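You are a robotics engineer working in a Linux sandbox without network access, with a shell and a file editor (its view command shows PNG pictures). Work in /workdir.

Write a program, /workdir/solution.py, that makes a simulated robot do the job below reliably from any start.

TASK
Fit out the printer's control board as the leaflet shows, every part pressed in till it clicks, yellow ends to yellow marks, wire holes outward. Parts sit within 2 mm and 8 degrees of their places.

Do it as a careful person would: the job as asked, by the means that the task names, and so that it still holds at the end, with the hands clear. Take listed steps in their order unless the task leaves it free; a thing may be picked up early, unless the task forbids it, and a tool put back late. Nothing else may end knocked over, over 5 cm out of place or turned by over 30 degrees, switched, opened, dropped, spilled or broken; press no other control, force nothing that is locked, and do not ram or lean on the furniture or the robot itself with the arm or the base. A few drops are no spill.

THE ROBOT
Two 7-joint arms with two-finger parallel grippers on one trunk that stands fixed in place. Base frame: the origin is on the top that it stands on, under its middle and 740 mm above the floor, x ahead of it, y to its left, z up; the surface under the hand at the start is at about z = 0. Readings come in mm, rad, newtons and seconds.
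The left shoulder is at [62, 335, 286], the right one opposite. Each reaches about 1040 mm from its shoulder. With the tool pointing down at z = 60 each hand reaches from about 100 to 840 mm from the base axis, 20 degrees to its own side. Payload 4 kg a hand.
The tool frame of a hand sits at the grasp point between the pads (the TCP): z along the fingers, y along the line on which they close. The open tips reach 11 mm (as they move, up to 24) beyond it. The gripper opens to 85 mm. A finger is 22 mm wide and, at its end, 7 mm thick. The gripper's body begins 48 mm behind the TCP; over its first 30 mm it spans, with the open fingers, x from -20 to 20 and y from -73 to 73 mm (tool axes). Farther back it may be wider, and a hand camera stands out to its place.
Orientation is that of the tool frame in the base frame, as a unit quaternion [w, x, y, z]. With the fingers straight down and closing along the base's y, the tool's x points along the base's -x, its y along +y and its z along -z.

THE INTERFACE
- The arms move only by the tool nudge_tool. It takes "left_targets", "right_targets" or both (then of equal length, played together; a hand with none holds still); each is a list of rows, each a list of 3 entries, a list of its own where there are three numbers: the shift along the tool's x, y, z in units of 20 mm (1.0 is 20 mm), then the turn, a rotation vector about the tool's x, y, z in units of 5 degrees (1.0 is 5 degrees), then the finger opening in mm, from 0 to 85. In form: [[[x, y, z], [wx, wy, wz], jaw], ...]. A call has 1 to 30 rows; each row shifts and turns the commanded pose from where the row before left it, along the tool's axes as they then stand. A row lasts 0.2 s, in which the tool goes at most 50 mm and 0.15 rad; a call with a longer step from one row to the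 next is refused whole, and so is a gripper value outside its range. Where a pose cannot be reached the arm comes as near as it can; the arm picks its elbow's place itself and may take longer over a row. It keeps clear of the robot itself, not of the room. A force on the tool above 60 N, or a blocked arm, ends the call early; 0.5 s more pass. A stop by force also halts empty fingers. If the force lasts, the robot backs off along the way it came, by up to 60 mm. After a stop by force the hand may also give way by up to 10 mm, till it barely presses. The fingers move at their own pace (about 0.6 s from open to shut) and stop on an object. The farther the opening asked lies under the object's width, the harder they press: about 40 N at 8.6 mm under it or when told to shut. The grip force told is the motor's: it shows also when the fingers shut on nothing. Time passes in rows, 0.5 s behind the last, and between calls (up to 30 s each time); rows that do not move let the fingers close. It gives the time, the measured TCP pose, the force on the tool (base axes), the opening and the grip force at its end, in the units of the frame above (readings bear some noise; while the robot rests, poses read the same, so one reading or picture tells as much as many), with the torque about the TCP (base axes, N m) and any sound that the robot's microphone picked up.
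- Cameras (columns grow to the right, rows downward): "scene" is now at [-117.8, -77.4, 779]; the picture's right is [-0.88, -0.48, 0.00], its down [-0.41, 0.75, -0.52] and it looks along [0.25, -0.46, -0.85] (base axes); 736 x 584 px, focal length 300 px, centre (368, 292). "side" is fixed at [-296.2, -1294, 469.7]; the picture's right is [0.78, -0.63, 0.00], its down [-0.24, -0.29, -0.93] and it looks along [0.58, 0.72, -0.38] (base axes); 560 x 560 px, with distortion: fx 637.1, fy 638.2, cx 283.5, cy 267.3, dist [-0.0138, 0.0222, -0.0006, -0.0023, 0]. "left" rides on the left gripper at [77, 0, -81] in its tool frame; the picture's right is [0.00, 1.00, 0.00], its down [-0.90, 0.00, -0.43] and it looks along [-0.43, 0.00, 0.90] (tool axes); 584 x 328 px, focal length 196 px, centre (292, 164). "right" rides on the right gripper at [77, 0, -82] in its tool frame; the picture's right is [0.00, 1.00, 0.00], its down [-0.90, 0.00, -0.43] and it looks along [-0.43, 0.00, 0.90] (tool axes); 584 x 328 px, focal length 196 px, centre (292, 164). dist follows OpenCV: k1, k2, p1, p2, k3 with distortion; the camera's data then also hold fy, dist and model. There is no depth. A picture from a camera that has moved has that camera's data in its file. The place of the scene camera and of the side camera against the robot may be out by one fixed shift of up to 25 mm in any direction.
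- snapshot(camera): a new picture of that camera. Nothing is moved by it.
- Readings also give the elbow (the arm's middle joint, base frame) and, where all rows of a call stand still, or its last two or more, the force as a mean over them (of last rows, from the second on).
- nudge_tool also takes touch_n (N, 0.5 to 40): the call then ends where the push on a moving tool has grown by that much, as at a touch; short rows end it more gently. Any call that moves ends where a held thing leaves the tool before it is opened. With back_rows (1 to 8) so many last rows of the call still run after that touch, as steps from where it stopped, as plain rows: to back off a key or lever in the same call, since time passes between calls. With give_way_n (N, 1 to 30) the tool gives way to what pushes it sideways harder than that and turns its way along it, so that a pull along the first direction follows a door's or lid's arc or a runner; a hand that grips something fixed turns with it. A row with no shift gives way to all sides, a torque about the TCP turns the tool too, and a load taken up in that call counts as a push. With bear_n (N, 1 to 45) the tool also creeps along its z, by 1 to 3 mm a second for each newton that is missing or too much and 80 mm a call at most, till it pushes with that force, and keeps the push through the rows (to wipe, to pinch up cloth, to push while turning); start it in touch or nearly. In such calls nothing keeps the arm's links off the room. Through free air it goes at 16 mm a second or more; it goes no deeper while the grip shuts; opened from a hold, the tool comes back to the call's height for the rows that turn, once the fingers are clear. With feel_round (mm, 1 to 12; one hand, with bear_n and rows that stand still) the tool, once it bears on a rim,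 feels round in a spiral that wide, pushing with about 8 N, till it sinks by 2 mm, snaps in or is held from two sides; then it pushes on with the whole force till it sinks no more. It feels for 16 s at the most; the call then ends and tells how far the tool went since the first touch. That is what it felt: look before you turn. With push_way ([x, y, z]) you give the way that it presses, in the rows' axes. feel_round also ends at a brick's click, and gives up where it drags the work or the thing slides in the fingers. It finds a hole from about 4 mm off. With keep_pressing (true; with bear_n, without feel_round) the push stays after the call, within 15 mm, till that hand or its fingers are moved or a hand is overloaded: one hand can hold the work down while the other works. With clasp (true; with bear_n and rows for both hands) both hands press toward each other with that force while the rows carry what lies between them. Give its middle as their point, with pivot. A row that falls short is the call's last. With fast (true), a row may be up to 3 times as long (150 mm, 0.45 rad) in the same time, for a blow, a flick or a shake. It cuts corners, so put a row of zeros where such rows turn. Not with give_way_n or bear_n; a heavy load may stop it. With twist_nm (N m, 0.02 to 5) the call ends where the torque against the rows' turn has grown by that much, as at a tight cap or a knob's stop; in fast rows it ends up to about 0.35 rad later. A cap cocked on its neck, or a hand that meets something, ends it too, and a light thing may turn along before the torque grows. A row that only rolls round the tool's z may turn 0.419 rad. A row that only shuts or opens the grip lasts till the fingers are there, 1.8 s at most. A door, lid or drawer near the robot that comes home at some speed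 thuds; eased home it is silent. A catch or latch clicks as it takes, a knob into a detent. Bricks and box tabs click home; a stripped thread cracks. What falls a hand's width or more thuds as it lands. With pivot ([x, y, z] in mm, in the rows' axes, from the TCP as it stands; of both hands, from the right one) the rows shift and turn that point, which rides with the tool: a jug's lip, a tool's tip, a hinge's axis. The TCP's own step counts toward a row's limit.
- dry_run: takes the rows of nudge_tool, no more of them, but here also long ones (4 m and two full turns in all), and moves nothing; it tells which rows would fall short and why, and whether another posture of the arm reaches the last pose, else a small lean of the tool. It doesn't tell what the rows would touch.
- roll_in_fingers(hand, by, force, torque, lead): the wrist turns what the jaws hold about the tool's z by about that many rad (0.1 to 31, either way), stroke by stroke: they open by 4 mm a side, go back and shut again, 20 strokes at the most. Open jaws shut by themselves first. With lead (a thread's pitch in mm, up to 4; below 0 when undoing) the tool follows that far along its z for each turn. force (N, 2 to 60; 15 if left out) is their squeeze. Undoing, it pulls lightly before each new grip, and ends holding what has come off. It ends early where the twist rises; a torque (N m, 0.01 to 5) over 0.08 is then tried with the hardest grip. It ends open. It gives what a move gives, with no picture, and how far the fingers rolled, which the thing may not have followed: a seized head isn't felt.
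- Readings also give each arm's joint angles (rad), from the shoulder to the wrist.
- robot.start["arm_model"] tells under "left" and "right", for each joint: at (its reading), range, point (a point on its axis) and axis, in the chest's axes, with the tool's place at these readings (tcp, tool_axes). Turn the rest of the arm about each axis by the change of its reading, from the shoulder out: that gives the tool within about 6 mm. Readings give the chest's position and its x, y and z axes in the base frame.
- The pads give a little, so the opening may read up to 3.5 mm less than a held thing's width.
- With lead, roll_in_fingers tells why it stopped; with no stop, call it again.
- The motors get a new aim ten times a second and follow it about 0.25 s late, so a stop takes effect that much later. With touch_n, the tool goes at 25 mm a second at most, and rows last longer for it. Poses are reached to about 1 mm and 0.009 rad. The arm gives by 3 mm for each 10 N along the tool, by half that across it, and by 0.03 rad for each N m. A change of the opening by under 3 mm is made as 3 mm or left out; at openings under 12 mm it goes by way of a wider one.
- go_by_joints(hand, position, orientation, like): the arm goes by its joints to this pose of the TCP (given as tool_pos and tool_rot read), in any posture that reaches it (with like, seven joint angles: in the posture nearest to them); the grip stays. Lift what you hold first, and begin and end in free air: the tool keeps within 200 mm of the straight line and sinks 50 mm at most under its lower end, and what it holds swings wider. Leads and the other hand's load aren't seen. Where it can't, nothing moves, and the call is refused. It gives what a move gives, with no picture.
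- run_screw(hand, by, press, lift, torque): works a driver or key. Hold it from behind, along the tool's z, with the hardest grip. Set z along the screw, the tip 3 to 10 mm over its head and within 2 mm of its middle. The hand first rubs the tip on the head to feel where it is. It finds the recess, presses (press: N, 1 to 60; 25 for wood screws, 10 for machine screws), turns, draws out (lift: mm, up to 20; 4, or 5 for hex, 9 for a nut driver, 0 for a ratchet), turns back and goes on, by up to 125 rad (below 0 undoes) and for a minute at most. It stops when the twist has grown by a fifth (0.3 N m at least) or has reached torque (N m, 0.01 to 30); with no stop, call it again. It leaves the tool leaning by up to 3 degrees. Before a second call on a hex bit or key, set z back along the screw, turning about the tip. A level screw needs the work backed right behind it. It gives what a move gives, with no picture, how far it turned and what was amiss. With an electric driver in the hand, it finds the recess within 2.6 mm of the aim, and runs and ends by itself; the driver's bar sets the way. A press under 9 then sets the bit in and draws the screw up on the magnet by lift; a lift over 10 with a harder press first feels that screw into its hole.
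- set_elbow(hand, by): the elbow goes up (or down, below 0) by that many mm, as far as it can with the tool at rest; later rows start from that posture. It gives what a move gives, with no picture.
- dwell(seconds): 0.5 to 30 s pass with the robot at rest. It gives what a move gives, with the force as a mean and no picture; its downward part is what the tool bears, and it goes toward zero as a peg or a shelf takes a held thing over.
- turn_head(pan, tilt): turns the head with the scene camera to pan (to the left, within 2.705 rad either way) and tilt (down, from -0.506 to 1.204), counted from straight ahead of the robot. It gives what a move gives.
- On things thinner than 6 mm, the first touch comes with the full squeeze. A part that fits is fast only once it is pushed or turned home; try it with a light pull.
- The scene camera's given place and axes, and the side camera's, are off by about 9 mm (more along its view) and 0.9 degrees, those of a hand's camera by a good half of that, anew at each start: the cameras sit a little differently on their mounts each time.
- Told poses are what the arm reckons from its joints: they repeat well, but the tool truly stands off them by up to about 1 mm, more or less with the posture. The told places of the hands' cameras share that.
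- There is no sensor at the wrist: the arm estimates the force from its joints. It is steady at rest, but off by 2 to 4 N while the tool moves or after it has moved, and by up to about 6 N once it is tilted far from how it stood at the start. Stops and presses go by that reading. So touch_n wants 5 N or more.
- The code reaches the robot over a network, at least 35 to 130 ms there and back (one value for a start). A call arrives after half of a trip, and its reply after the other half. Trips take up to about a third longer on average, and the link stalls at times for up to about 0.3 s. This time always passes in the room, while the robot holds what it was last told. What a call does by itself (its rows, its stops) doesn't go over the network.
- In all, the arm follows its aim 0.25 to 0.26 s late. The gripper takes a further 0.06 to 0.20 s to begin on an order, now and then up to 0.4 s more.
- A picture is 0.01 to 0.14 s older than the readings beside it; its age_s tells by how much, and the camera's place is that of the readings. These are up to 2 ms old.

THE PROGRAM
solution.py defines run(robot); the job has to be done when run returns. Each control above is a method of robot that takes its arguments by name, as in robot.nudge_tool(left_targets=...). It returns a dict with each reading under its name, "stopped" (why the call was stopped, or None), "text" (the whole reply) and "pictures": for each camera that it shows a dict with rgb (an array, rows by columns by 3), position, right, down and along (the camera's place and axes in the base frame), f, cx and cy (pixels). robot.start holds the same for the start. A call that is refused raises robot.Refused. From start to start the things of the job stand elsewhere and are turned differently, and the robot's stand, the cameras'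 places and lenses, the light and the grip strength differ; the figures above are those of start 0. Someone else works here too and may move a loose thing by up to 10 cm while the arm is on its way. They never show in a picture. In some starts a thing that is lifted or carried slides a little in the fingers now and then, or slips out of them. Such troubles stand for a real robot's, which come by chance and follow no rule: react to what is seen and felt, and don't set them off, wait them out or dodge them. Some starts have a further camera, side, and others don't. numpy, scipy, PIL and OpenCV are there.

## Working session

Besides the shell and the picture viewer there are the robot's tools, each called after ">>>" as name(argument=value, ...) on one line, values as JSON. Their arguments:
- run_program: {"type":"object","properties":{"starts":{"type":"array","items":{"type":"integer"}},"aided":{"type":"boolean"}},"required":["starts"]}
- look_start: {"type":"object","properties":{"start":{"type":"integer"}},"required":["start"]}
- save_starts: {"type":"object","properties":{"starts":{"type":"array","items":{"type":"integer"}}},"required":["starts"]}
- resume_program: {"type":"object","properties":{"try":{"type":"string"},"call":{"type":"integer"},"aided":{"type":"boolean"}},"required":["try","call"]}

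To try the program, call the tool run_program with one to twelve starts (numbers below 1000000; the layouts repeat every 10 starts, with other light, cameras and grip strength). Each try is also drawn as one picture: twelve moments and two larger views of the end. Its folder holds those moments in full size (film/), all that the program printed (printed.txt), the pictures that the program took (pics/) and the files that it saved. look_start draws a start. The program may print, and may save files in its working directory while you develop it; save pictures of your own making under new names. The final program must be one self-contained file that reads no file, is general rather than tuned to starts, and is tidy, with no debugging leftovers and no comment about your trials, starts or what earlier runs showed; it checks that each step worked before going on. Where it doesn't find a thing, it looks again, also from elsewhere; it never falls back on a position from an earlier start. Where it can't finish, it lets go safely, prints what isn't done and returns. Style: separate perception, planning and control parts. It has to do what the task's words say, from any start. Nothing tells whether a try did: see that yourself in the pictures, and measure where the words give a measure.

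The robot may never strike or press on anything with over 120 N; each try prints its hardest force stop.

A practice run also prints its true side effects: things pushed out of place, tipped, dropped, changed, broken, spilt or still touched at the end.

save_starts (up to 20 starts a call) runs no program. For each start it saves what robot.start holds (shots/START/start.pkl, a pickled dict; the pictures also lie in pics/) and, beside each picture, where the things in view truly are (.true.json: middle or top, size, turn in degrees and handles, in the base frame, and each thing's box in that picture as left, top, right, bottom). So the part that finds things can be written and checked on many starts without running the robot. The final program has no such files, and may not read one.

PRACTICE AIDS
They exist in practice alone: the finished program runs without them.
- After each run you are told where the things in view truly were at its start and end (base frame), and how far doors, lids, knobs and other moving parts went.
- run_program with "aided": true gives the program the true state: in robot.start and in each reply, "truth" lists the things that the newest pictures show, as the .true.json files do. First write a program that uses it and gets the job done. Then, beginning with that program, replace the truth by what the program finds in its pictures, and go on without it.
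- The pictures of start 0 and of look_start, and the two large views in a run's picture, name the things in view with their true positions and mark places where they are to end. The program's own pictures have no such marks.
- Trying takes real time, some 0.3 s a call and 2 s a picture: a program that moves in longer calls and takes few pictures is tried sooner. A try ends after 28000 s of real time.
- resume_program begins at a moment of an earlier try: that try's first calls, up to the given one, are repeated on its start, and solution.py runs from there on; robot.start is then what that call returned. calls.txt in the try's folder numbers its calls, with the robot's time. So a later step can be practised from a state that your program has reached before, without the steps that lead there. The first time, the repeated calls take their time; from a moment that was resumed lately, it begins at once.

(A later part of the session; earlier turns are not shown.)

```bash
cd /workdir; cat src/j_work.py dev/hook.py dev/extra.py build.sh
```

```text
# ======================================================================================
# Control: picking, laying down and pressing in
# ======================================================================================

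PROBE_FORCE, PRESS_FORCE = 15.0, 34.0


def clicked(reply):
    return bool(reply.get('heard')) and 'thud' not in str(reply['heard'])


class Handling:
    """Carries out one move of one part."""

    def __init__(self, crew, scout, part, move):
        self.crew, self.scout, self.bench = crew, scout, crew.bench
        self.part, self.move, self.kind, self.handle = part, move, part.kind, move.grasp.handle
        self.arm, self.held = crew.arms[move.hand], None

    def carry_out(self):
        self._pick()
        try:
            if self.move.seat:
                self._insert()
            else:
                self._lay_down(self.move.end)
        except Dropped:
            self.scout.lost_at.append(self.arm.tool[:3, 3])
            raise
        except Trouble:
            if self.arm.load is not None:
                self._put_back()
            raise

    def _look(self):
        return self.crew.look(self.arm.hand)

    def _go(self, tool):
        self.crew.go(self.arm.hand, tool)

    def _tool_for(self, at, height=0.0):
        """The tool pose that has the held part so high over a pose."""
        return shift(0, 0, height) @ at @ inverse(self.held)

    def _confirm(self, view, least):
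        """Refines the lying part's pose from a view."""
        reading = confirm(self.kind, self.part.pose, view)
        if reading.explained < least or not same_pose(self.kind, reading.pose, self.part.pose, 4, 10):
            return False
        self.part.pose = reading.pose
        return True

    def _pick(self):
        arm, part, grasp = self.arm, self.part, self.move.grasp
        self.scout.calibrate(arm.hand)
        self.crew.park(other_hand(arm.hand))
        arm.open_to(self.handle.width + 2 * self.move.opening)
        self._go(hover_over(part.pose @ grasp.tool))
        if not self._confirm(self._look(), 0.2):
            part.forget()
            raise Trouble(f'the {self.kind.name} no longer lies as it was seen')
        tool = part.pose @ grasp.tool
        arm.feel_along([shift(0, 0, up) @ tool @ shift(0, 0, -back) for up, back in ((3, 26), (2, 20), (1, 14), (0.5, 9), (0, 5), (0, 2), (0, 0))], 11)
        view = self._look()
        self._confirm(view, 0.2)
        if apart(arm.tool, part.pose @ grasp.tool)[0] > 3.5:
            self._let_go_where_it_lies('the fingers did not get round')
        if apart(arm.tool, part.pose @ grasp.tool)[0] > 0.7 and not arm.readings['stopped']:
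            arm.line(part.pose @ grasp.tool, 2, touch_n=10)
        self.held = self._squared(inverse(arm.tool) @ part.pose)
        arm.grip(self.handle.width)
        if not -3.6 < arm.gap - self.handle.width < 1.8:
            self._let_go_where_it_lies('the fingers did not close rightly on')
        self.bench.parts.remove(part)
        arm.load = placed(self.kind.balls(), self.held)
        self.picked_at = arm.tool

    def _squared(self, held):
        """The part's pose in the tool once the pads have closed on its handle."""
        middle, axis = apply(held, self.handle.middle), held[:3, self.handle.axis]
        square = pose(Rotation.align_vectors([np.sign(axis[1]) * EY], [axis])[0].as_matrix())
        return shift(middle * (1, 0, 1)) @ square @ shift(-middle) @ held

    def _let_go_where_it_lies(self, why):
        self.arm.open_to(max(self.arm.gap, self.handle.width + 2 * self.move.opening))
        self.arm.line(hover_over(self.arm.tool), 10)
        self.part.forget()
        raise Trouble(f'{why} the {self.kind.name}')

    def _check_hold(self, view, board):
        """Looks how the part sits in the fingers; gives how far it has slid and turned."""
        reading = read_in_hand(self.kind, self.handle, self.held, view, board)
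        return apart(reading.pose @ shift(self.kind.middle), self.held @ shift(self.kind.middle))

    def _lift(self):
        self.arm.line(shift(0, 0, 45) @ self.arm.tool, 15)
        self._check_hold(self._look(), self.bench.board)

    def _lay_down(self, at):
        arm, part = self.arm, self.part
        self._lift()
        self._go(self._tool_for(at, 25))
        self._check_hold(self._look(), self.bench.board)
        arm.feel_along([self._tool_for(at, z) for z in (19, 14, 10, 7, 4.5, 2.5, 1, 0, -0.5)], 10)
        part.pose = self.kind.set_down(at)
        part.pose = shift(*apply(arm.tool @ self.held, self.kind.middle)[:2], 0) @ part.pose
        self.bench.parts.append(part)
        self._release(PICK_OPENING)
        if not self._confirm(self._look(), GOOD_READING):
            part.forget()

    def _put_back(self):
        self._lay_down(self.move.start)
        self.part.forget()

    def _release(self, opening):
        self.arm.open_to(max(12.0, self.arm.gap + 1 + 2 * opening))
        self.arm.line(hover_over(self.arm.tool), 8)

    def _aim(self, board, doubt):
        """Looks at the board past the held part; gives the view and the board's pose as seen from here."""
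        view = without(self._look(), self.bench.seated_outlines())
        held = Solids.of(self.kind.shape, view.tool @ self.held).corners()
        return view, locate_board(board, without(view, held, 4), np.array(self.move.seat.place), doubt)

    def _height(self, goal):
        return (inverse(goal) @ self.arm.tool @ self.held)[2, 3]

    def _insert(self):
        arm, travel = self.arm, self.kind.travel
        in_board = inverse(self.bench.board) @ self.move.end
        self._lift()
        self._go(self._tool_for(self.move.end, travel + 25))
        view, board = self._aim(self.bench.board, 4)
        self._check_hold(view, board)
        arm.feel_along([self._tool_for(board @ in_board, travel + z) for z in (20, 15, 10, 7, 5)], 11)
        view, board = self._aim(board, 1)
        self._check_hold(view, board)
        goal = board @ in_board
        for x, y, spiral in ((0, 0, 0), (0, 0, 4), (1.5, 1.5, 6), (-1.5, -1.5, 6)):
            arm.settle_at(self._tool_for(goal @ shift(x, y, 0), travel + 3), 0.4)
            reply = arm.press(-EZ, PRESS_FORCE, feel_round=spiral) if spiral else arm.press(-EZ, PROBE_FORCE)
            if not clicked(reply) and self._height(goal) < travel - 1.8:
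                reply = arm.press(-EZ, PRESS_FORCE)
            if clicked(reply):
                break
            arm.line(shift(0, 0, travel + 4 - self._height(goal)) @ arm.tool, 4)
        else:
            arm.line(shift(0, 0, 20) @ arm.tool, 8)
            raise Trouble(f'the {self.kind.name} did not click in')
        self.part.pose, self.part.seat, self.move.seat.filled = self.move.end, self.move.seat, True
        self.bench.parts.append(self.part)
        self._release(RELEASE_OPENING)
        read_in_seat(self.kind, goal, without(self._look(), self.bench.seated_outlines(self.part)), board)


# ======================================================================================
# The job
# ======================================================================================

class Job:
    """Fills the board's seats in the leaflet's order."""

    def __init__(self, robot):
        self.bench = Bench(stepped_block(OPEN_ZONE[1] + 5, -2000, 2000))
        self.crew = Crew(robot, self.bench)
        self.scout = Scout(self.crew, self.bench, robot.start['pictures']['scene'])
        self.seats = leaflet_seats()

    def work(self):
        self.scout.survey()
        for _, seats in itertools.groupby(self.seats, key=lambda seat: seat.step):
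            seats = list(seats)
            for seat in seats * 2:
                self._fill(seat)

    def _fill(self, seat):
        troubles = 0
        for _ in range(12):
            if seat.filled or troubles == 5:
                return
            try:
                self._next_move(seat)
            except Trouble as trouble:
                print(f'{seat.label}: {trouble}')
                troubles = 5 if isinstance(trouble, NotFound) else troubles + 1

    def _planner(self, part, seat):
        motions = {hand: self.crew.motion(hand, True) for hand in HANDS}
        costs = {hand: 1.2 * (hand != self.scout.main) + 1.0 * (not arm.camera.calibrated) for hand, arm in self.crew.arms.items()}
        return MovePlanner(self.bench, motions, costs, part, seat)

    def _next_move(self, seat):
        part = self.scout.find(seat.kind)
        move = self._planner(part, seat).next_move()
        if move is None:
            part, move = self._make_room(part)
        try:
            Handling(self.crew, self.scout, part, move).carry_out()
        except Trouble:
            part.failures.append(move)
            raise

    def _make_room(self, part):
        """A neighbour that may be in the way of a part, and the move that takes it aside."""
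        def gap(other):
            return other.solids().clearance(np.r_[part.centre, 0], 999)[()]
        for other in sorted((p for p in self.bench.loose() if p is not part and gap(p) < 110), key=gap):
            if other.kind is None:
                self.scout.inspect(other)
                raise Trouble(f'the {part.kind.name} is hemmed in')
            move = self._planner(other, next(seat for seat in self.seats if seat.kind is other.kind)).move_aside()
            if move:
                return other, move
        name = part.kind.name
        part.forget()
        raise Trouble(f'no grasp was found for the {name}')

    def finish(self):
        """Takes both hands clear and tells what is left undone."""
        for hand, arm in self.crew.arms.items():
            with contextlib.suppress(Trouble):
                self.crew.park(hand)
        undone = [f'{seat.label} ({seat.kind.name})' for seat in self.seats if not seat.filled]
        print('Not fitted: ' + ', '.join(undone) if undone else 'All parts are fitted.')


def run(robot):
    job = Job(robot)
    try:
        job.work()
    except Trouble as trouble:
        print(f'Stopped: {trouble}')
    finally:
        job.finish()
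import time,sys,traceback,builtins,resource
exec(open('/workdir/dev/store.py').read())
np.set_printoptions(precision=1,suppress=True,linewidth=200)
_F=open('log.txt','w');_T0=time.time();_S={'v':0,'d':0,'calls':0,'truth':None,'t':0}
DEG=np.r_[1,1,1,57.3,57.3,57.3]
def L(*a): builtins.print(*a,file=_F,flush=True)
def print(*a):
    L('!!!',*a);_S['n']=_S.get('n',0)+1
    if str(a[0]).startswith(('Not fit','All parts','Stopped','real','Traceback')) or 'Error' in str(a[0]): builtins.print(*[str(x)[-400:] for x in a],flush=True)
def D(name,o):
    _S['d']+=1;n=f'd{_S["d"]:03d}_{name}';dump(n+'.pkl',o);return n
def _vn(v):
    e=_RGB.get(id(v.rgb));return e[0] if e else -1
def _who():
    f=sys._getframe(2);o=[]
    while f and len(o)<2:
        n=f.f_code.co_name
        if n not in('g','look','_look','run_rows','follow','line','_call','w','_go_by_joints','_travel','go','_go'): o.append(n)
        f=f.f_back
    return '<'.join(o)
def _truth(p):
    if not _S['truth']: return ''
    t=min(_S['truth'],key=lambda t:np.linalg.norm(np.array(t['centre'])-p));return f"TRUE {t['name']} d{np.array(t['centre'])-p} yaw{t.get('yaw')} tilt{t.get('tilt')}"
class _Robot:
    def __init__(s,r): s.r=r;s.start=r.start;s.Refused=r.Refused
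    def __getattr__(s,name):
        def g(**kw):
            _S['calls']+=1
            try: r=getattr(s.r,name)(**kw)
            except s.r.Refused as e: L('    REFUSED',name,str(e)[:200]);raise
            if name=='snapshot': _S['truth']=r.get('truth');_S['pic']=r['pictures'][kw['camera']]['rgb'];return r
            h=kw.get('hand') or ('left' if 'left_targets' in kw else 'right');rows=kw.get(h+'_targets',[]);_S['t']=r['t']
            opt={k:v for k,v in kw.items() if k in('touch_n','bear_n','feel_round')}
            odd={k:v for k,v in r.items() if k not in('pictures','text','truth','t','stopped','stops so far') and not k.startswith(('left','right','chest','head'))}
            L(f'    #{_S["calls"]} {r["t"]:.0f} {name[:2]}{len(rows) or ""} {h[0]}',np.array(r[h+'_tool_pos']),'F',np.array(r[h+'_wrist_force']),'g',r[h+'_finger_gap'],opt or '',r['stopped'] or '',odd or '',_who())
            return r
        return g
def wrap(owner,name,after):
    f=owner[name] if isinstance(owner,dict) else getattr(owner,name)
    def w(*a,**k):
        t=time.process_time();r=f(*a,**k);after(r,time.process_time()-t,*a,**k);return r
    if isinstance(owner,dict): owner[name]=w
    else: setattr(owner,name,w)
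def _look(v,t,arm,balls):
    _S['v']+=1;_RGB[id(v.rgb)]=(_S['v'],weakref.ref(v.rgb));tag=_who()
    pickle.dump({**v.__dict__,'rgb':cv2.imencode('.png',_S['pic'])[1],'grey':arm.camera.grey,'free':np.packbits(v.free>0),'truth':_S['truth'],'tag':tag},open(f'v{_S["v"]:03d}.pkl','wb'))
    L(f'   view {_S["v"]} {tag}')
wrap(Arm,'look',_look)
G=globals()
wrap(G,'calibrate',lambda r,t,*a:L('  CAL',D('cal',(a,r)),untwist(inverse(CAMERA_MOUNT)@r[0])*DEG,'board',untwist(r[1])*DEG,r[2],f'{t:.1f}s'))
def _rec(R,t,blobs,kinds,levels,leaning):
    c=apply(R[0].pose,R[0].kind.middle)
    L('  REC',D('rec',((blobs,kinds,levels,leaning),R)),[_vn(b.view) for b in blobs],'lean'*leaning,c,'up',R[0].pose[2,:3],[(r.kind.name[:8],round(float(r.explained),2),round(r.cost)) for r in R],f'{t:.1f}s',_truth(c))
wrap(G,'recognise',_rec)
def _con(r,t,kind,at,v):
    c=apply(r.pose,kind.middle);L('  CONF',D('conf',((kind,at,v),r)),_vn(v),c-apply(at,kind.middle),f'{apart(at,r.pose)[1]:.1f}deg expl {r.explained:.2f}',_truth(c))
wrap(G,'confirm',_con)
def _hand(r,t,kind,handle,held,v,board):
    d=np.r_[apply(r.pose,kind.middle)-apply(held,kind.middle),untwist(r.pose@inverse(held))[3:]]*DEG
    L('  HAND',D('hand',((kind,handle,held,v,board),r)),_vn(v),d,f'expl {r.explained:.2f} {t:.1f}s',_truth(apply(v.tool@held,kind.middle)))
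wrap(G,'read_in_hand',_hand)
def _seat(r,t,kind,goal,v,board):
    L('  SEAT',D('seat',((kind,goal,v,board),r)),_vn(v),untwist(inverse(goal)@r.pose)*DEG,f'expl {r.explained:.2f}',_truth(apply(goal,kind.middle)))
wrap(G,'read_in_seat',_seat)
wrap(G,'locate_board',lambda r,t,b,v,p,d:L('  BOARD',D('board',((b,v,p,d),r)),_vn(v),untwist(inverse(b@shift(p))@r@shift(p))*DEG,f'{t:.1f}s'))
def _mv(m,t,P):
    n=D('plan',(P.bench,P.motions,P.hand_costs,P.part,P.seat,m))
    if m is None: return L(' MOVE none',n,P.kind.name,P.part.centre,f'{t:.1f}s')
    L(' MOVE',n,P.seat.label,P.kind.name,P.part.centre,m.hand,f'h{P.kind.handles.index(m.grasp.handle)} tilt {tilt_of(m.start@m.grasp.tool):.0f}>{tilt_of(m.end@m.grasp.tool):.0f} cost {m.cost:.1f}',np.array(m.grasp.margins),'SEAT' if m.seat else m.end[:2,3],f'{t:.1f}s','pad',apply(inverse(m.grasp.tool),m.grasp.handle.middle))
wrap(MovePlanner,'next_move',_mv);wrap(MovePlanner,'move_aside',_mv)
def _plan(r,t,m,tool,q,goal):
    if r is None: L('  NOWAY',D('way',(m,tool,q,goal)),f'{t:.1f}s')
wrap(Motion,'plan',_plan)
def _sur(r,t,s):
    L(' SURVEY',D('sur',(s.bench,s.top)),[h[:2,3] for h in s.bench.holders])
    for p in s.bench.parts: k=max(p.likeness,key=p.likeness.get);L('     ',p.centre,p.size,k.name,round(p.likeness[k],2))
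wrap(Scout,'survey',_sur)
wrap(Scout,'lose',lambda r,t,s,p:L('  LOST',p.centre))
_press=Arm.press
def press(s,*a,**k):
    t0=s.tool;r=_press(s,*a,**k);L('  PRESS',s.tool[:3,3]-t0[:3,3],f'{apart(t0,s.tool)[1]:.1f}deg',r.get('heard'),r['stopped']);return r
Arm.press=press
if os.path.exists('/workdir/dev/extra.py'): exec(open('/workdir/dev/extra.py').read())
_run=run
def run(robot):
    try: _run(_Robot(robot))
    except Exception: print(traceback.format_exc()[-900:])
    print(f'real {_S.get("n",1)-1} troubles {time.time()-_T0:.0f}s cpu {time.process_time():.0f}s sim {_S["t"]:.0f}s views {_S["v"]} calls {_S["calls"]} mem {resource.getrusage(0).ru_maxrss//1024}')
wrap(Handling,'_height',lambda r,t,s,g:L('   height',np.round(r-s.kind.travel,1),'at',untwist(inverse(g)@s.arm.tool@s.held)*DEG))
_rel=Handling._release
def _r(s,o):
    if s.part.seat: L('   final',untwist(inverse(s.move.end)@s.arm.tool@s.held)*DEG)
    _rel(s,o)
Handling._release=_r
#!/bin/bash
# build.sh [dev]
cd /workdir; cat src/*.py > solution.py
if [ "$1" = dev ]; then echo -e "\n\nexec(open('/workdir/dev/hook.py').read())" >> solution.py; fi
python3 -m py_compile solution.py && wc -l solution.py
```

```bash
cd /workdir; cat src/g_grasp.py src/g_moves.py src/d_camera.py
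```

```text
# ======================================================================================
# Planning: grasps
# ======================================================================================

CELL = 0.4
ACROSS, ALONG = np.arange(-17, 17.01, CELL), np.arange(-8, 24, CELL)
BOX_EDGES = np.array([(a, b) for a in range(8) for b in range(a) if a ^ b in (1, 2, 4)])
APPROACHES = np.arange(0, 360, 4)
MOST_TILT = 70


def grip_frame(handle, approach):
    """Tool axes at the handle's middle, in the part's frame."""
    y = np.eye(3)[handle.axis]
    z = turn(y, approach)[:3, :3] @ (EX if handle.axis == 2 else -EZ)
    return pose(np.c_[np.cross(y, z), y, z], handle.middle)


def sections(corners, near, far):
    """Outlines (x, z) of what boxes have between y = near and y = far."""
    a, b = corners[:, BOX_EDGES[:, 0]], corners[:, BOX_EDGES[:, 1]]
    run = b[..., 1] - a[..., 1]
    cuts = np.sort((np.array([near, far]) - a[..., 1:2]) / np.where(np.abs(run) < 1e-6, 1e-6, run)[..., None])
    inside = (cuts[..., 1] > 0) & (cuts[..., 0] < 1)
    points = (a[:, :, None] + np.clip(cuts, 0, 1)[..., None] * (b - a)[:, :, None])[..., ::2]
    return [cv2.convexHull(p[keep].reshape(-1, 2).astype(np.float32))[:, 0] for p, keep in zip(points, inside) if keep.any()]


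class PadMap:
    """For one way of closing, maps over the pad's place: its middle line ACROSS and its tip ALONG the tool."""

    ORIGIN = np.array([ACROSS[0] - 16, ALONG[0] - 42])
    SIZE = (int((np.ptp(ALONG) + 47) / CELL), int((np.ptp(ACROSS) + 32) / CELL))
    PAD = (int(PAD_WIDTH / CELL), int(PAD_LENGTH / CELL))

    @classmethod
    def paint(cls, outlines, approach):
        image = np.zeros(cls.SIZE, np.uint8)
        rot = turn(EY, -approach)[:3:2, :3:2]
        for outline in outlines:
            points = (outline @ rot.T - cls.ORIGIN) / CELL * 8
            cv2.fillConvexPoly(image, np.rint(points).astype(np.int32), 1, cv2.LINE_8, 3)
        return image

    @classmethod
    def _cut(cls, image):
        left, top = np.rint((np.array([ACROSS[0], ALONG[0]]) - cls.ORIGIN) / CELL).astype(int)
        return image[top:top + len(ALONG), left:left + len(ACROSS)]

    @classmethod
    def clearance(cls, outlines, approach):
        distance = cv2.distanceTransform(1 - cls.paint(outlines, approach), cv2.DIST_L2, 3) * CELL
        kernel = np.ones(cls.PAD[::-1], np.uint8)
        return np.minimum(cls._cut(cv2.erode(distance, kernel, anchor=(cls.PAD[0] // 2, cls.PAD[1] - 1))), 4.0)

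    @classmethod
    def sums(cls, image):
        anchor = (cls.PAD[0] // 2, cls.PAD[1] - 1)
        return cls._cut(cv2.boxFilter(image.astype(np.float32), -1, cls.PAD, anchor=anchor, normalize=False)) * CELL ** 2


def finger_outlines(handle, corners, opening, first=0.4):
    """Outlines of the boxes (corners in the part's frame) that lie in the way of either finger."""
    corners = apply(inverse(grip_frame(handle, 0)), corners)
    near, far = handle.width / 2 + first, handle.width / 2 + opening + PAD_THICK + 0.8
    return sections(corners, near, far) + sections(corners, -far, -near)


@dataclass
class Grasp:
    """Where the tool is in the part's frame when the fingers hold it."""
    handle: Handle
    tool: np.ndarray
    cost: float
    margins: tuple = ()

    def flipped(self):
        return Grasp(self.handle, self.tool @ turn(EZ, 180), self.cost, self.margins)


@functools.lru_cache(maxsize=None)
def hold_cost(kind, handle, approach):
    """How poorly the pads would hold, for each of their places."""
    frame = inverse(grip_frame(handle, 0))
    face = sections(apply(frame, np.where(CORNER_BITS, handle.high, handle.low))[None], -1, 1)
    image = PadMap.paint(face, approach)
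    area = PadMap.sums(image)
    own = PadMap.clearance(finger_outlines(handle, kind.shape.corners, 3), approach)
    cost = 60 / (area + 1) + 0.02 * np.abs(ACROSS) + margin_cost(own + 0.3)
    return np.where(area > 9, cost, np.inf).astype(np.float16)


def margin_cost(margin):
    return np.where(margin > 0.5, 1.5 * np.maximum(2.2 - margin, 0) ** 2 - 0.05 * margin + 0.2, np.inf)


def tilt_of(tool):
    return np.degrees(np.arccos(np.clip(-tool[..., 2, 2], -1, 1)))


def grasps(kind, ends, seating=False):
    """The grasps that suit a part at all of the ends, best first. An end is (pose, solids, opening)."""
    found = []
    for handle in kind.handles:
        lever = np.linalg.norm((handle.middle - kind.weight_at)[:2])
        if seating and lever > 20:
            continue
        tilts = np.array([[tilt_of(at @ grip_frame(handle, a)) for a in APPROACHES] for at, _, _ in ends])
        usable = np.flatnonzero(tilts.max(0) <= MOST_TILT)
        if not len(usable):
            continue
        outlines = [finger_outlines(handle, apply(inverse(at), solids.near(apply(at, handle.middle), 60).corners()), opening, -0.5)
                    for at, solids, opening in ends]
        for i in usable:
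            margins = [PadMap.clearance(o, APPROACHES[i]) for o in outlines]
            cost = hold_cost(kind, handle, APPROACHES[i]) + sum(margin_cost(m) for m in margins)
            row, column = np.unravel_index(cost.argmin(), cost.shape)
            if np.isfinite(cost[row, column]):
                tool = grip_frame(handle, APPROACHES[i]) @ shift(ACROSS[column], 0, ALONG[row] - tip_reach(handle.width))
                found.append(Grasp(handle, tool, cost[row, column] + lever / 80 + ((tilts[:, i] / 60) ** 2).sum(),
                                   tuple(m[row, column] for m in margins)))
    return sorted(found, key=lambda grasp: grasp.cost)


# ======================================================================================
# Planning: moves that take a part from where it lies to its seat
# ======================================================================================

PICK_OPENING, NARROW_OPENING, RELEASE_OPENING = 6.0, 2.5, 2.5
EXTRA_MOVE = 3.0
YAWS = np.array([turn(EZ, a) for a in range(0, 360, 15)])


@dataclass(eq=False)
class Part:
    """A part on the bench. Till it is read from near by it has no kind: it is the blob seen from `distance`."""
    pose: np.ndarray = None
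    size: np.ndarray = None
    likeness: dict = None
    distance: float = np.inf
    kind: Kind = None
    seat: Seat = None
    failures: list = field(default_factory=list)

    def take(self, blob):
        self.pose, self.size, self.kind, self.distance = blob.pose, blob.size, None, blob.distance
        self.likeness = {kind: blob.likeness(kind) for kind in KINDS}
        return self

    def forget(self):
        """Keeps only that something lies here."""
        if self.kind:
            (x, y), size, angle = cv2.minAreaRect(apply(self.pose, self.kind.hull)[:, :2].astype(np.float32))
            self.pose, self.size = shift(x, y, 9) @ turn(EZ, angle + 90 * (size[0] > size[1])), np.sort(size)
            self.kind, self.distance = None, np.inf

    @property
    def centre(self):
        return apply(self.pose, self.kind.middle) if self.kind else self.pose[:3, 3]

    @property
    def long(self):
        return self.kind is BRIDGE if self.kind else self.size[1] > LONGEST_SMALL_PART

    def solids(self):
        if self.kind is None:
            half = self.size / 2 + 3
            return Solids.block((*-half, -9), (*half, 31 if self.long else 15), self.pose)
        if self.seat or self.long:
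            return Solids.of(self.kind.body, self.pose)
        return Solids.block(self.kind.shape.outline[0] - 0.7, self.kind.shape.outline[-1] + 0.7, self.pose)


@dataclass
class Bench:
    """All that is known of the bench: tall furniture, the board, the holders, the parts and bare spots."""
    furniture: Solids
    board: np.ndarray = None
    holders: list = field(default_factory=list)
    parts: list = field(default_factory=list)
    spots: np.ndarray = None

    def loose(self):
        return [part for part in self.parts if not part.seat]

    def clutter(self, without=None):
        groups = [part.solids() for part in self.parts if part is not without] + [Solids.of(HOLDER, at) for at in self.holders]
        if self.board is not None:
            groups += [Solids.of(PLATE, self.board), Solids.of(BOARD, self.board)]
        return Solids(item for solids in groups for item in solids.items)

    def board_shape(self, without=None):
        return board_with(tuple(part.seat for part in self.parts if part.seat and part is not without))

    def beside_board(self, point, distance):
        return bool(Solids.of(PLATE, self.board).clearance(np.r_[point[:2], 0, 0], 999)[()] < distance)

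    def scenery(self, part):
        """What has to be drawn behind a part that lies on the board or close to it."""
        return [(PLATE, self.board), (self.board_shape(part), self.board)] * self.beside_board(part.centre, 30)


@dataclass
class Move:
    """One pick and place: the part goes from `start` to `end`, into the seat if one is given."""
    hand: str
    grasp: Grasp
    start: np.ndarray
    end: np.ndarray
    cost: float
    seat: Seat = None
    opening: float = PICK_OPENING


def bench_top(at):
    """The top near a pose. The finger tips may come closer to it than to other things."""
    return Solids.block((-160, -160, -30), (160, 160, -1.1), shift(at[0, 3], at[1, 3], 0))


def hover_over(tools):
    return shift(0, 0, 4) @ tools @ shift(0, 0, -32)


def body_balls(gap):
    balls = hand_balls(gap)
    return balls[balls[:, 3] > 0]


def clears_top(tool, gap):
    balls = placed(body_balls(gap), tool)
    return (balls[:, 2] - balls[:, 3]).min() > 4


def both_ways(found):
    return [grasp for one in found for grasp in (one, one.flipped())]


@functools.lru_cache(maxsize=None)
def turnovers(kind, first, second):
    """Grasps that take a part from one of its rests to another, on the open bench."""
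    rests = kind.steady_rests[first], kind.steady_rests[second]
    found = grasps(kind, [(rest, bench_top(rest), PICK_OPENING) for rest in rests])
    return [g for g in both_ways(found) if all(clears_top(rest @ g.tool, g.handle.width + 12) for rest in rests)]


class MovePlanner:
    """Finds the next move of one part: into its seat, or to a spot where it can be taken better."""

    def __init__(self, bench, motions, hand_costs, part, seat):
        self.bench, self.motions, self.hand_costs = bench, motions, hand_costs
        self.part, self.seat, self.kind = part, seat, part.kind
        self.clutter = bench.clutter(without=part)
        self.goals = [bench.board @ seat.pose @ turn(EZ, a) for a in (0, 180)[:1 + self.kind.reversible]]

    def strain(self, hand, tools, gap):
        """For tool poses, a cost that grows as the hand gets cramped; infinite where it doesn't fit."""
        motion, out = self.motions[hand], np.full(len(tools), np.inf)
        slack = np.minimum(motion.chain.wrist_slack(tools), motion.chain.wrist_slack(hover_over(tools)))
        keep = np.flatnonzero(slack > 0)
        if len(keep):
            body = body_balls(gap)
            balls = np.concatenate([placed(body, tools[keep]), placed(body[body[:, 3] > 10], hover_over(tools[keep]))], 1)
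            low = np.minimum(self.clutter.clearance(balls, 12).min(1), (balls[..., 2] - balls[..., 3]).min(1))
            tall = np.minimum(self.bench.furniture.clearance(balls).min(1), ball_gaps(balls, motion.other))
            tall = np.minimum(tall, ball_gaps(balls, motion.chain.column))
            cost = sum(np.maximum(1 - room / ample, 0) ** 2 for room, ample in ((low, 8), (tall, 35), (slack[keep], 30)))
            out[keep] = np.where((low > 1.5) & (tall > 7), 2 * cost, np.inf)
        return out

    def reaches(self, hand, tool):
        motion = self.motions[hand]
        return all(len(motion.ranked(at, np.zeros(7))) for at in (tool, hover_over(tool)))

    def _rate(self, hand, found, at, opening):
        tools = np.array([at @ grasp.tool for grasp in found]).reshape(-1, 4, 4)
        widths = np.array([grasp.handle.width for grasp in found])
        costs = np.zeros(len(found))
        for width in set(widths):
            costs[widths == width] = self.strain(hand, tools[widths == width], width + 2 * opening)
        return costs

    def _own_cost(self, hand, grasp):
        """A grasp's cost, raised where one like it has failed on this part."""
        like = [move for move in self.part.failures if move.hand == hand and apart(move.grasp.tool, grasp.tool)[1] < 14]
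        return grasp.cost + self.hand_costs[hand] + 1.5 * len(like)

    def _options(self, found, ends, hands=HANDS, count=5):
        """The best few (cost, hand, grasp) that fit at all the ends (pose, opening)."""
        rated = []
        for hand in hands:
            costs = np.array([self._own_cost(hand, grasp) for grasp in found]) + sum(self._rate(hand, found, *end) for end in ends)
            rated += [(cost, hand, grasp) for cost, grasp in zip(costs, found) if np.isfinite(cost)]
        rated.sort(key=lambda option: option[0])
        usable = (o for o in rated if all(self.reaches(o[1], at @ o[2].tool) for at, _ in ends))
        return list(itertools.islice(usable, count))

    def _here(self, opening):
        return self.part.pose, self.clutter + bench_top(self.part.pose), opening

    def _direct(self, opening):
        moves = []
        for goal in self.goals:
            found = both_ways(grasps(self.kind, [self._here(opening), (goal, self.clutter, RELEASE_OPENING)], seating=True))
            for cost, hand, grasp in self._options(found, [(self.part.pose, opening), (goal, RELEASE_OPENING)], count=1):
                moves.append(Move(hand, grasp, self.part.pose, goal, cost, self.seat, opening))
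        return min(moves, key=lambda move: move.cost, default=None)

    def _onward(self):
        """For each steady rest the best ways on from it: (cost to the end, hand, grasp)."""
        rests = self.kind.steady_rests
        ways = [[] for _ in rests]
        for rest, out in zip(rests, ways):
            for goal in self.goals:
                found = grasps(self.kind, [(rest, bench_top(rest), PICK_OPENING), (goal, self.clutter, RELEASE_OPENING)], seating=True)
                found = [g for g in both_ways(found) if clears_top(rest @ g.tool, g.handle.width + 12)]
                for hand in HANDS:
                    out += self._options(found, [(goal, RELEASE_OPENING)], [hand], 3)
        finish = [min(out, key=lambda way: way[0], default=None) for out in ways]
        for first, second in itertools.product(range(len(rests)), repeat=2):
            if finish[second]:
                cost, hand, _ = finish[second]
                ways[first] += [(cost + EXTRA_MOVE + g.cost, hand, g) for g in turnovers(self.kind, first, second)[:3]]
        return [sorted(out, key=lambda way: way[0])[:7] for out in ways]

    def _spots(self):
        spots = np.c_[self.bench.spots, np.zeros((len(self.bench.spots), 2))]
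        room = (self.clutter + self.bench.furniture).clearance(spots + (0, 0, 8, 0), 150)
        spots = spots[room > (40 if self.kind is not BRIDGE else 30), :3]
        return spots[np.argsort(np.linalg.norm(spots - self.bench.board[:3, 3], axis=1))]

    def _set_down(self, hand, grasp, rest, ways):
        """The best (cost, pose) for laying the part down so that one of the ways on can follow."""
        spots = self._spots[self.motions[hand].chain.in_range(self._spots)]
        spots = spots[np.unique(np.geomspace(1, len(spots), 36).astype(int) - 1)] if len(spots) else spots
        poses = np.array([shift(spot) @ YAWS @ rest for spot in spots]).reshape(-1, 4, 4)
        if not len(poses):
            return None
        room = (self.clutter + self.bench.furniture).clearance(placed(self.kind.balls(), poses)).min(1)
        cost = np.where(room > 14, np.linalg.norm(poses[:, :2, 3] - self.bench.board[:2, 3], axis=1) / 800, np.inf)
        cost += self.strain(hand, poses @ grasp.tool, grasp.handle.width + 2 * PICK_OPENING)
        poses, cost = poses[np.isfinite(cost)], cost[np.isfinite(cost)]
        best = None
        for onward, next_hand, next_grasp in ways:
            if best and onward + cost.min() > best[0] - 0.2:
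                break
            total = cost + onward + sum(self.strain(next_hand, turned @ next_grasp.tool, next_grasp.handle.width + 12) / 2
                                        for turned in (poses @ shift(-3, -3, 0), poses @ shift(3, 3, 0)))
            for i in np.argsort(total)[:8]:
                if total[i] < (best[0] if best else np.inf) and self.reaches(hand, poses[i] @ grasp.tool) \
                        and self.reaches(next_hand, poses[i] @ next_grasp.tool):
                    best = total[i], poses[i]
        return best

    def _staged(self, opening, to_beat):
        firsts, best = [], None
        for rest, ways in zip(self.kind.steady_rests, self._onward):
            if ways and EXTRA_MOVE + ways[0][0] < to_beat:
                found = both_ways(grasps(self.kind, [self._here(opening), (rest, bench_top(rest), PICK_OPENING)]))
                found = [g for g in found if clears_top(rest @ g.tool, g.handle.width + 12)]
                for hand in HANDS:
                    firsts += [(EXTRA_MOVE + cost, hand, grasp, rest, ways)
                               for cost, _, grasp in self._options(found, [(self.part.pose, opening)], [hand], 2)]
        for cost, hand, grasp, rest, ways in sorted(firsts, key=lambda first: first[0] + first[4][0][0]):
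            if cost + ways[0][0] > (best.cost - 0.6 if best else to_beat):
                break
            place = self._set_down(hand, grasp, rest, ways)
            if place and cost + place[0] < (best.cost if best else to_beat):
                best = Move(hand, grasp, self.part.pose, place[1], cost + place[0], None, opening)
        return best

    def move_aside(self):
        """A move that takes the part out of another's way."""
        return self._staged(PICK_OPENING, np.inf) or self._staged(NARROW_OPENING, np.inf)

    def next_move(self):
        for opening in (PICK_OPENING, NARROW_OPENING):
            direct = self._direct(opening)
            if direct and direct.cost < EXTRA_MOVE + 1:
                return direct
            move = self._staged(opening, direct.cost if direct else np.inf) or direct
            if move:
                return move
        return None


CAMERA_MOUNT = shift(77, 0, -81.5) @ turn(EY, -25.5) @ turn(EZ, 90)
OPEN_ZONE = (-40, 330)


def tip_reach(gap):
    """How far the finger tips stand beyond the TCP; they swing on links of 57.5 mm."""
    return np.sqrt(57.5 ** 2 - (gap / 2 - 5.7) ** 2) - 33.0


def gripper_blocks(gap):
    """Convex blocks, in the tool frame, that cover the gripper as its camera sees it. The pads come first."""
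    y, z = gap / 2, tip_reach(gap)

    def prism(x, *outline):
        return np.array([(side * x, *corner) for side in (-1, 1) for corner in outline])
    finger = [prism(11, (y, z), (y + 7, z), (y + 7, z - 38), (y, z - 38)),
              prism(7.5, (y + 6, z - 3), (y + 10, z - 4), (y + 14, z - 25), (y + 19, z - 42), (y + 6, z - 52)),
              prism(13.5, (y + 2, z - 41), (y + 8, z - 34), (y + 28, z - 44), (y + 33, z - 50), (y + 4, z - 57)),
              prism(19.5, (y + 1, z - 44), (y + 8, z - 38), (y + 15, z - 45), (20, -84), (6, -80)),
              prism(8, (y + 21, z - 47), (y + 33, z - 45), (74 + y / 20, -72), (58, -95), (20, -80))]
    return [block * (1, side, 1) for block in finger for side in (1, -1)] + [prism(30, (-38, -62), (38, -62), (38, -90), (-38, -90))]


def clear_of_gripper(view, margin):
    """Mask of the pixels that the gripper leaves free."""
    hidden = np.zeros(view.rgb.shape[:2], np.uint8)
    for block in gripper_blocks(view.gap):
        cv2.fillConvexPoly(hidden, cv2.convexHull(np.rint(view.project(apply(view.tool, block))).astype(np.int32)), 1)
    return 1 - cv2.dilate(hidden, np.ones((2 * margin + 1,) * 2, np.uint8)).astype(np.float32)


def in_open_zone(view):
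    """Mask of the pixels that look at the strip before the robot where no furniture stands."""
    h, w = view.rgb.shape[:2]
    x = view.on_plane(np.dstack(np.meshgrid(np.arange(w), np.arange(h))), 0)[..., 0]
    return (x > OPEN_ZONE[0]) & (x < OPEN_ZONE[1])


def hide_balls(view, balls):
    """Takes what the balls cover out of the view's free pixels."""
    seen = apply(inverse(view.camera), balls[:, :3])
    for (u, v), at, radius in zip(view.project(balls[:, :3]), seen, balls[:, 3]):
        if at[2] > 1.2 * radius and np.linalg.norm(at[:2]) < 2.5 * at[2]:
            cv2.circle(view.free, (int(u), int(v)), int(view.f * radius * np.linalg.norm(at) / at[2] ** 2), 0, -1)


class HandCamera:
    """What has been found out about a hand's camera."""

    def __init__(self, hand):
        self.hand, self.mount, self.blur, self.grey = hand, CAMERA_MOUNT.copy(), 0.7, np.full(3, 105.0)
        self.calibrated = False

    def view(self, picture, tool, gap, robot_balls):
        """The picture with its colours taken against the bench top's grey."""
        view = View(np.float32(picture['rgb']), tool @ self.mount, picture['f'],
                    np.array([picture['cx'], picture['cy']]) - 0.5, self.blur, tool, gap, self.hand)
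        view.free = clear_of_gripper(view, 3)
        hide_balls(view, robot_balls)
        top = view.rgb[(view.free > 0) & in_open_zone(view) & (np.ptp(view.rgb, axis=-1) < 0.2 * view.rgb.max(-1))]
        if len(top) > 8000:
            self.grey = np.median(top, axis=0)
        view.rgb /= np.float32(self.grey)
        return view

    def revised(self, view):
        """An earlier view with the camera as it is known now."""
        view = replace(view, camera=view.tool @ self.mount, blur=self.blur)
        return replace(view, free=view.free * clear_of_gripper(view, 3))
```

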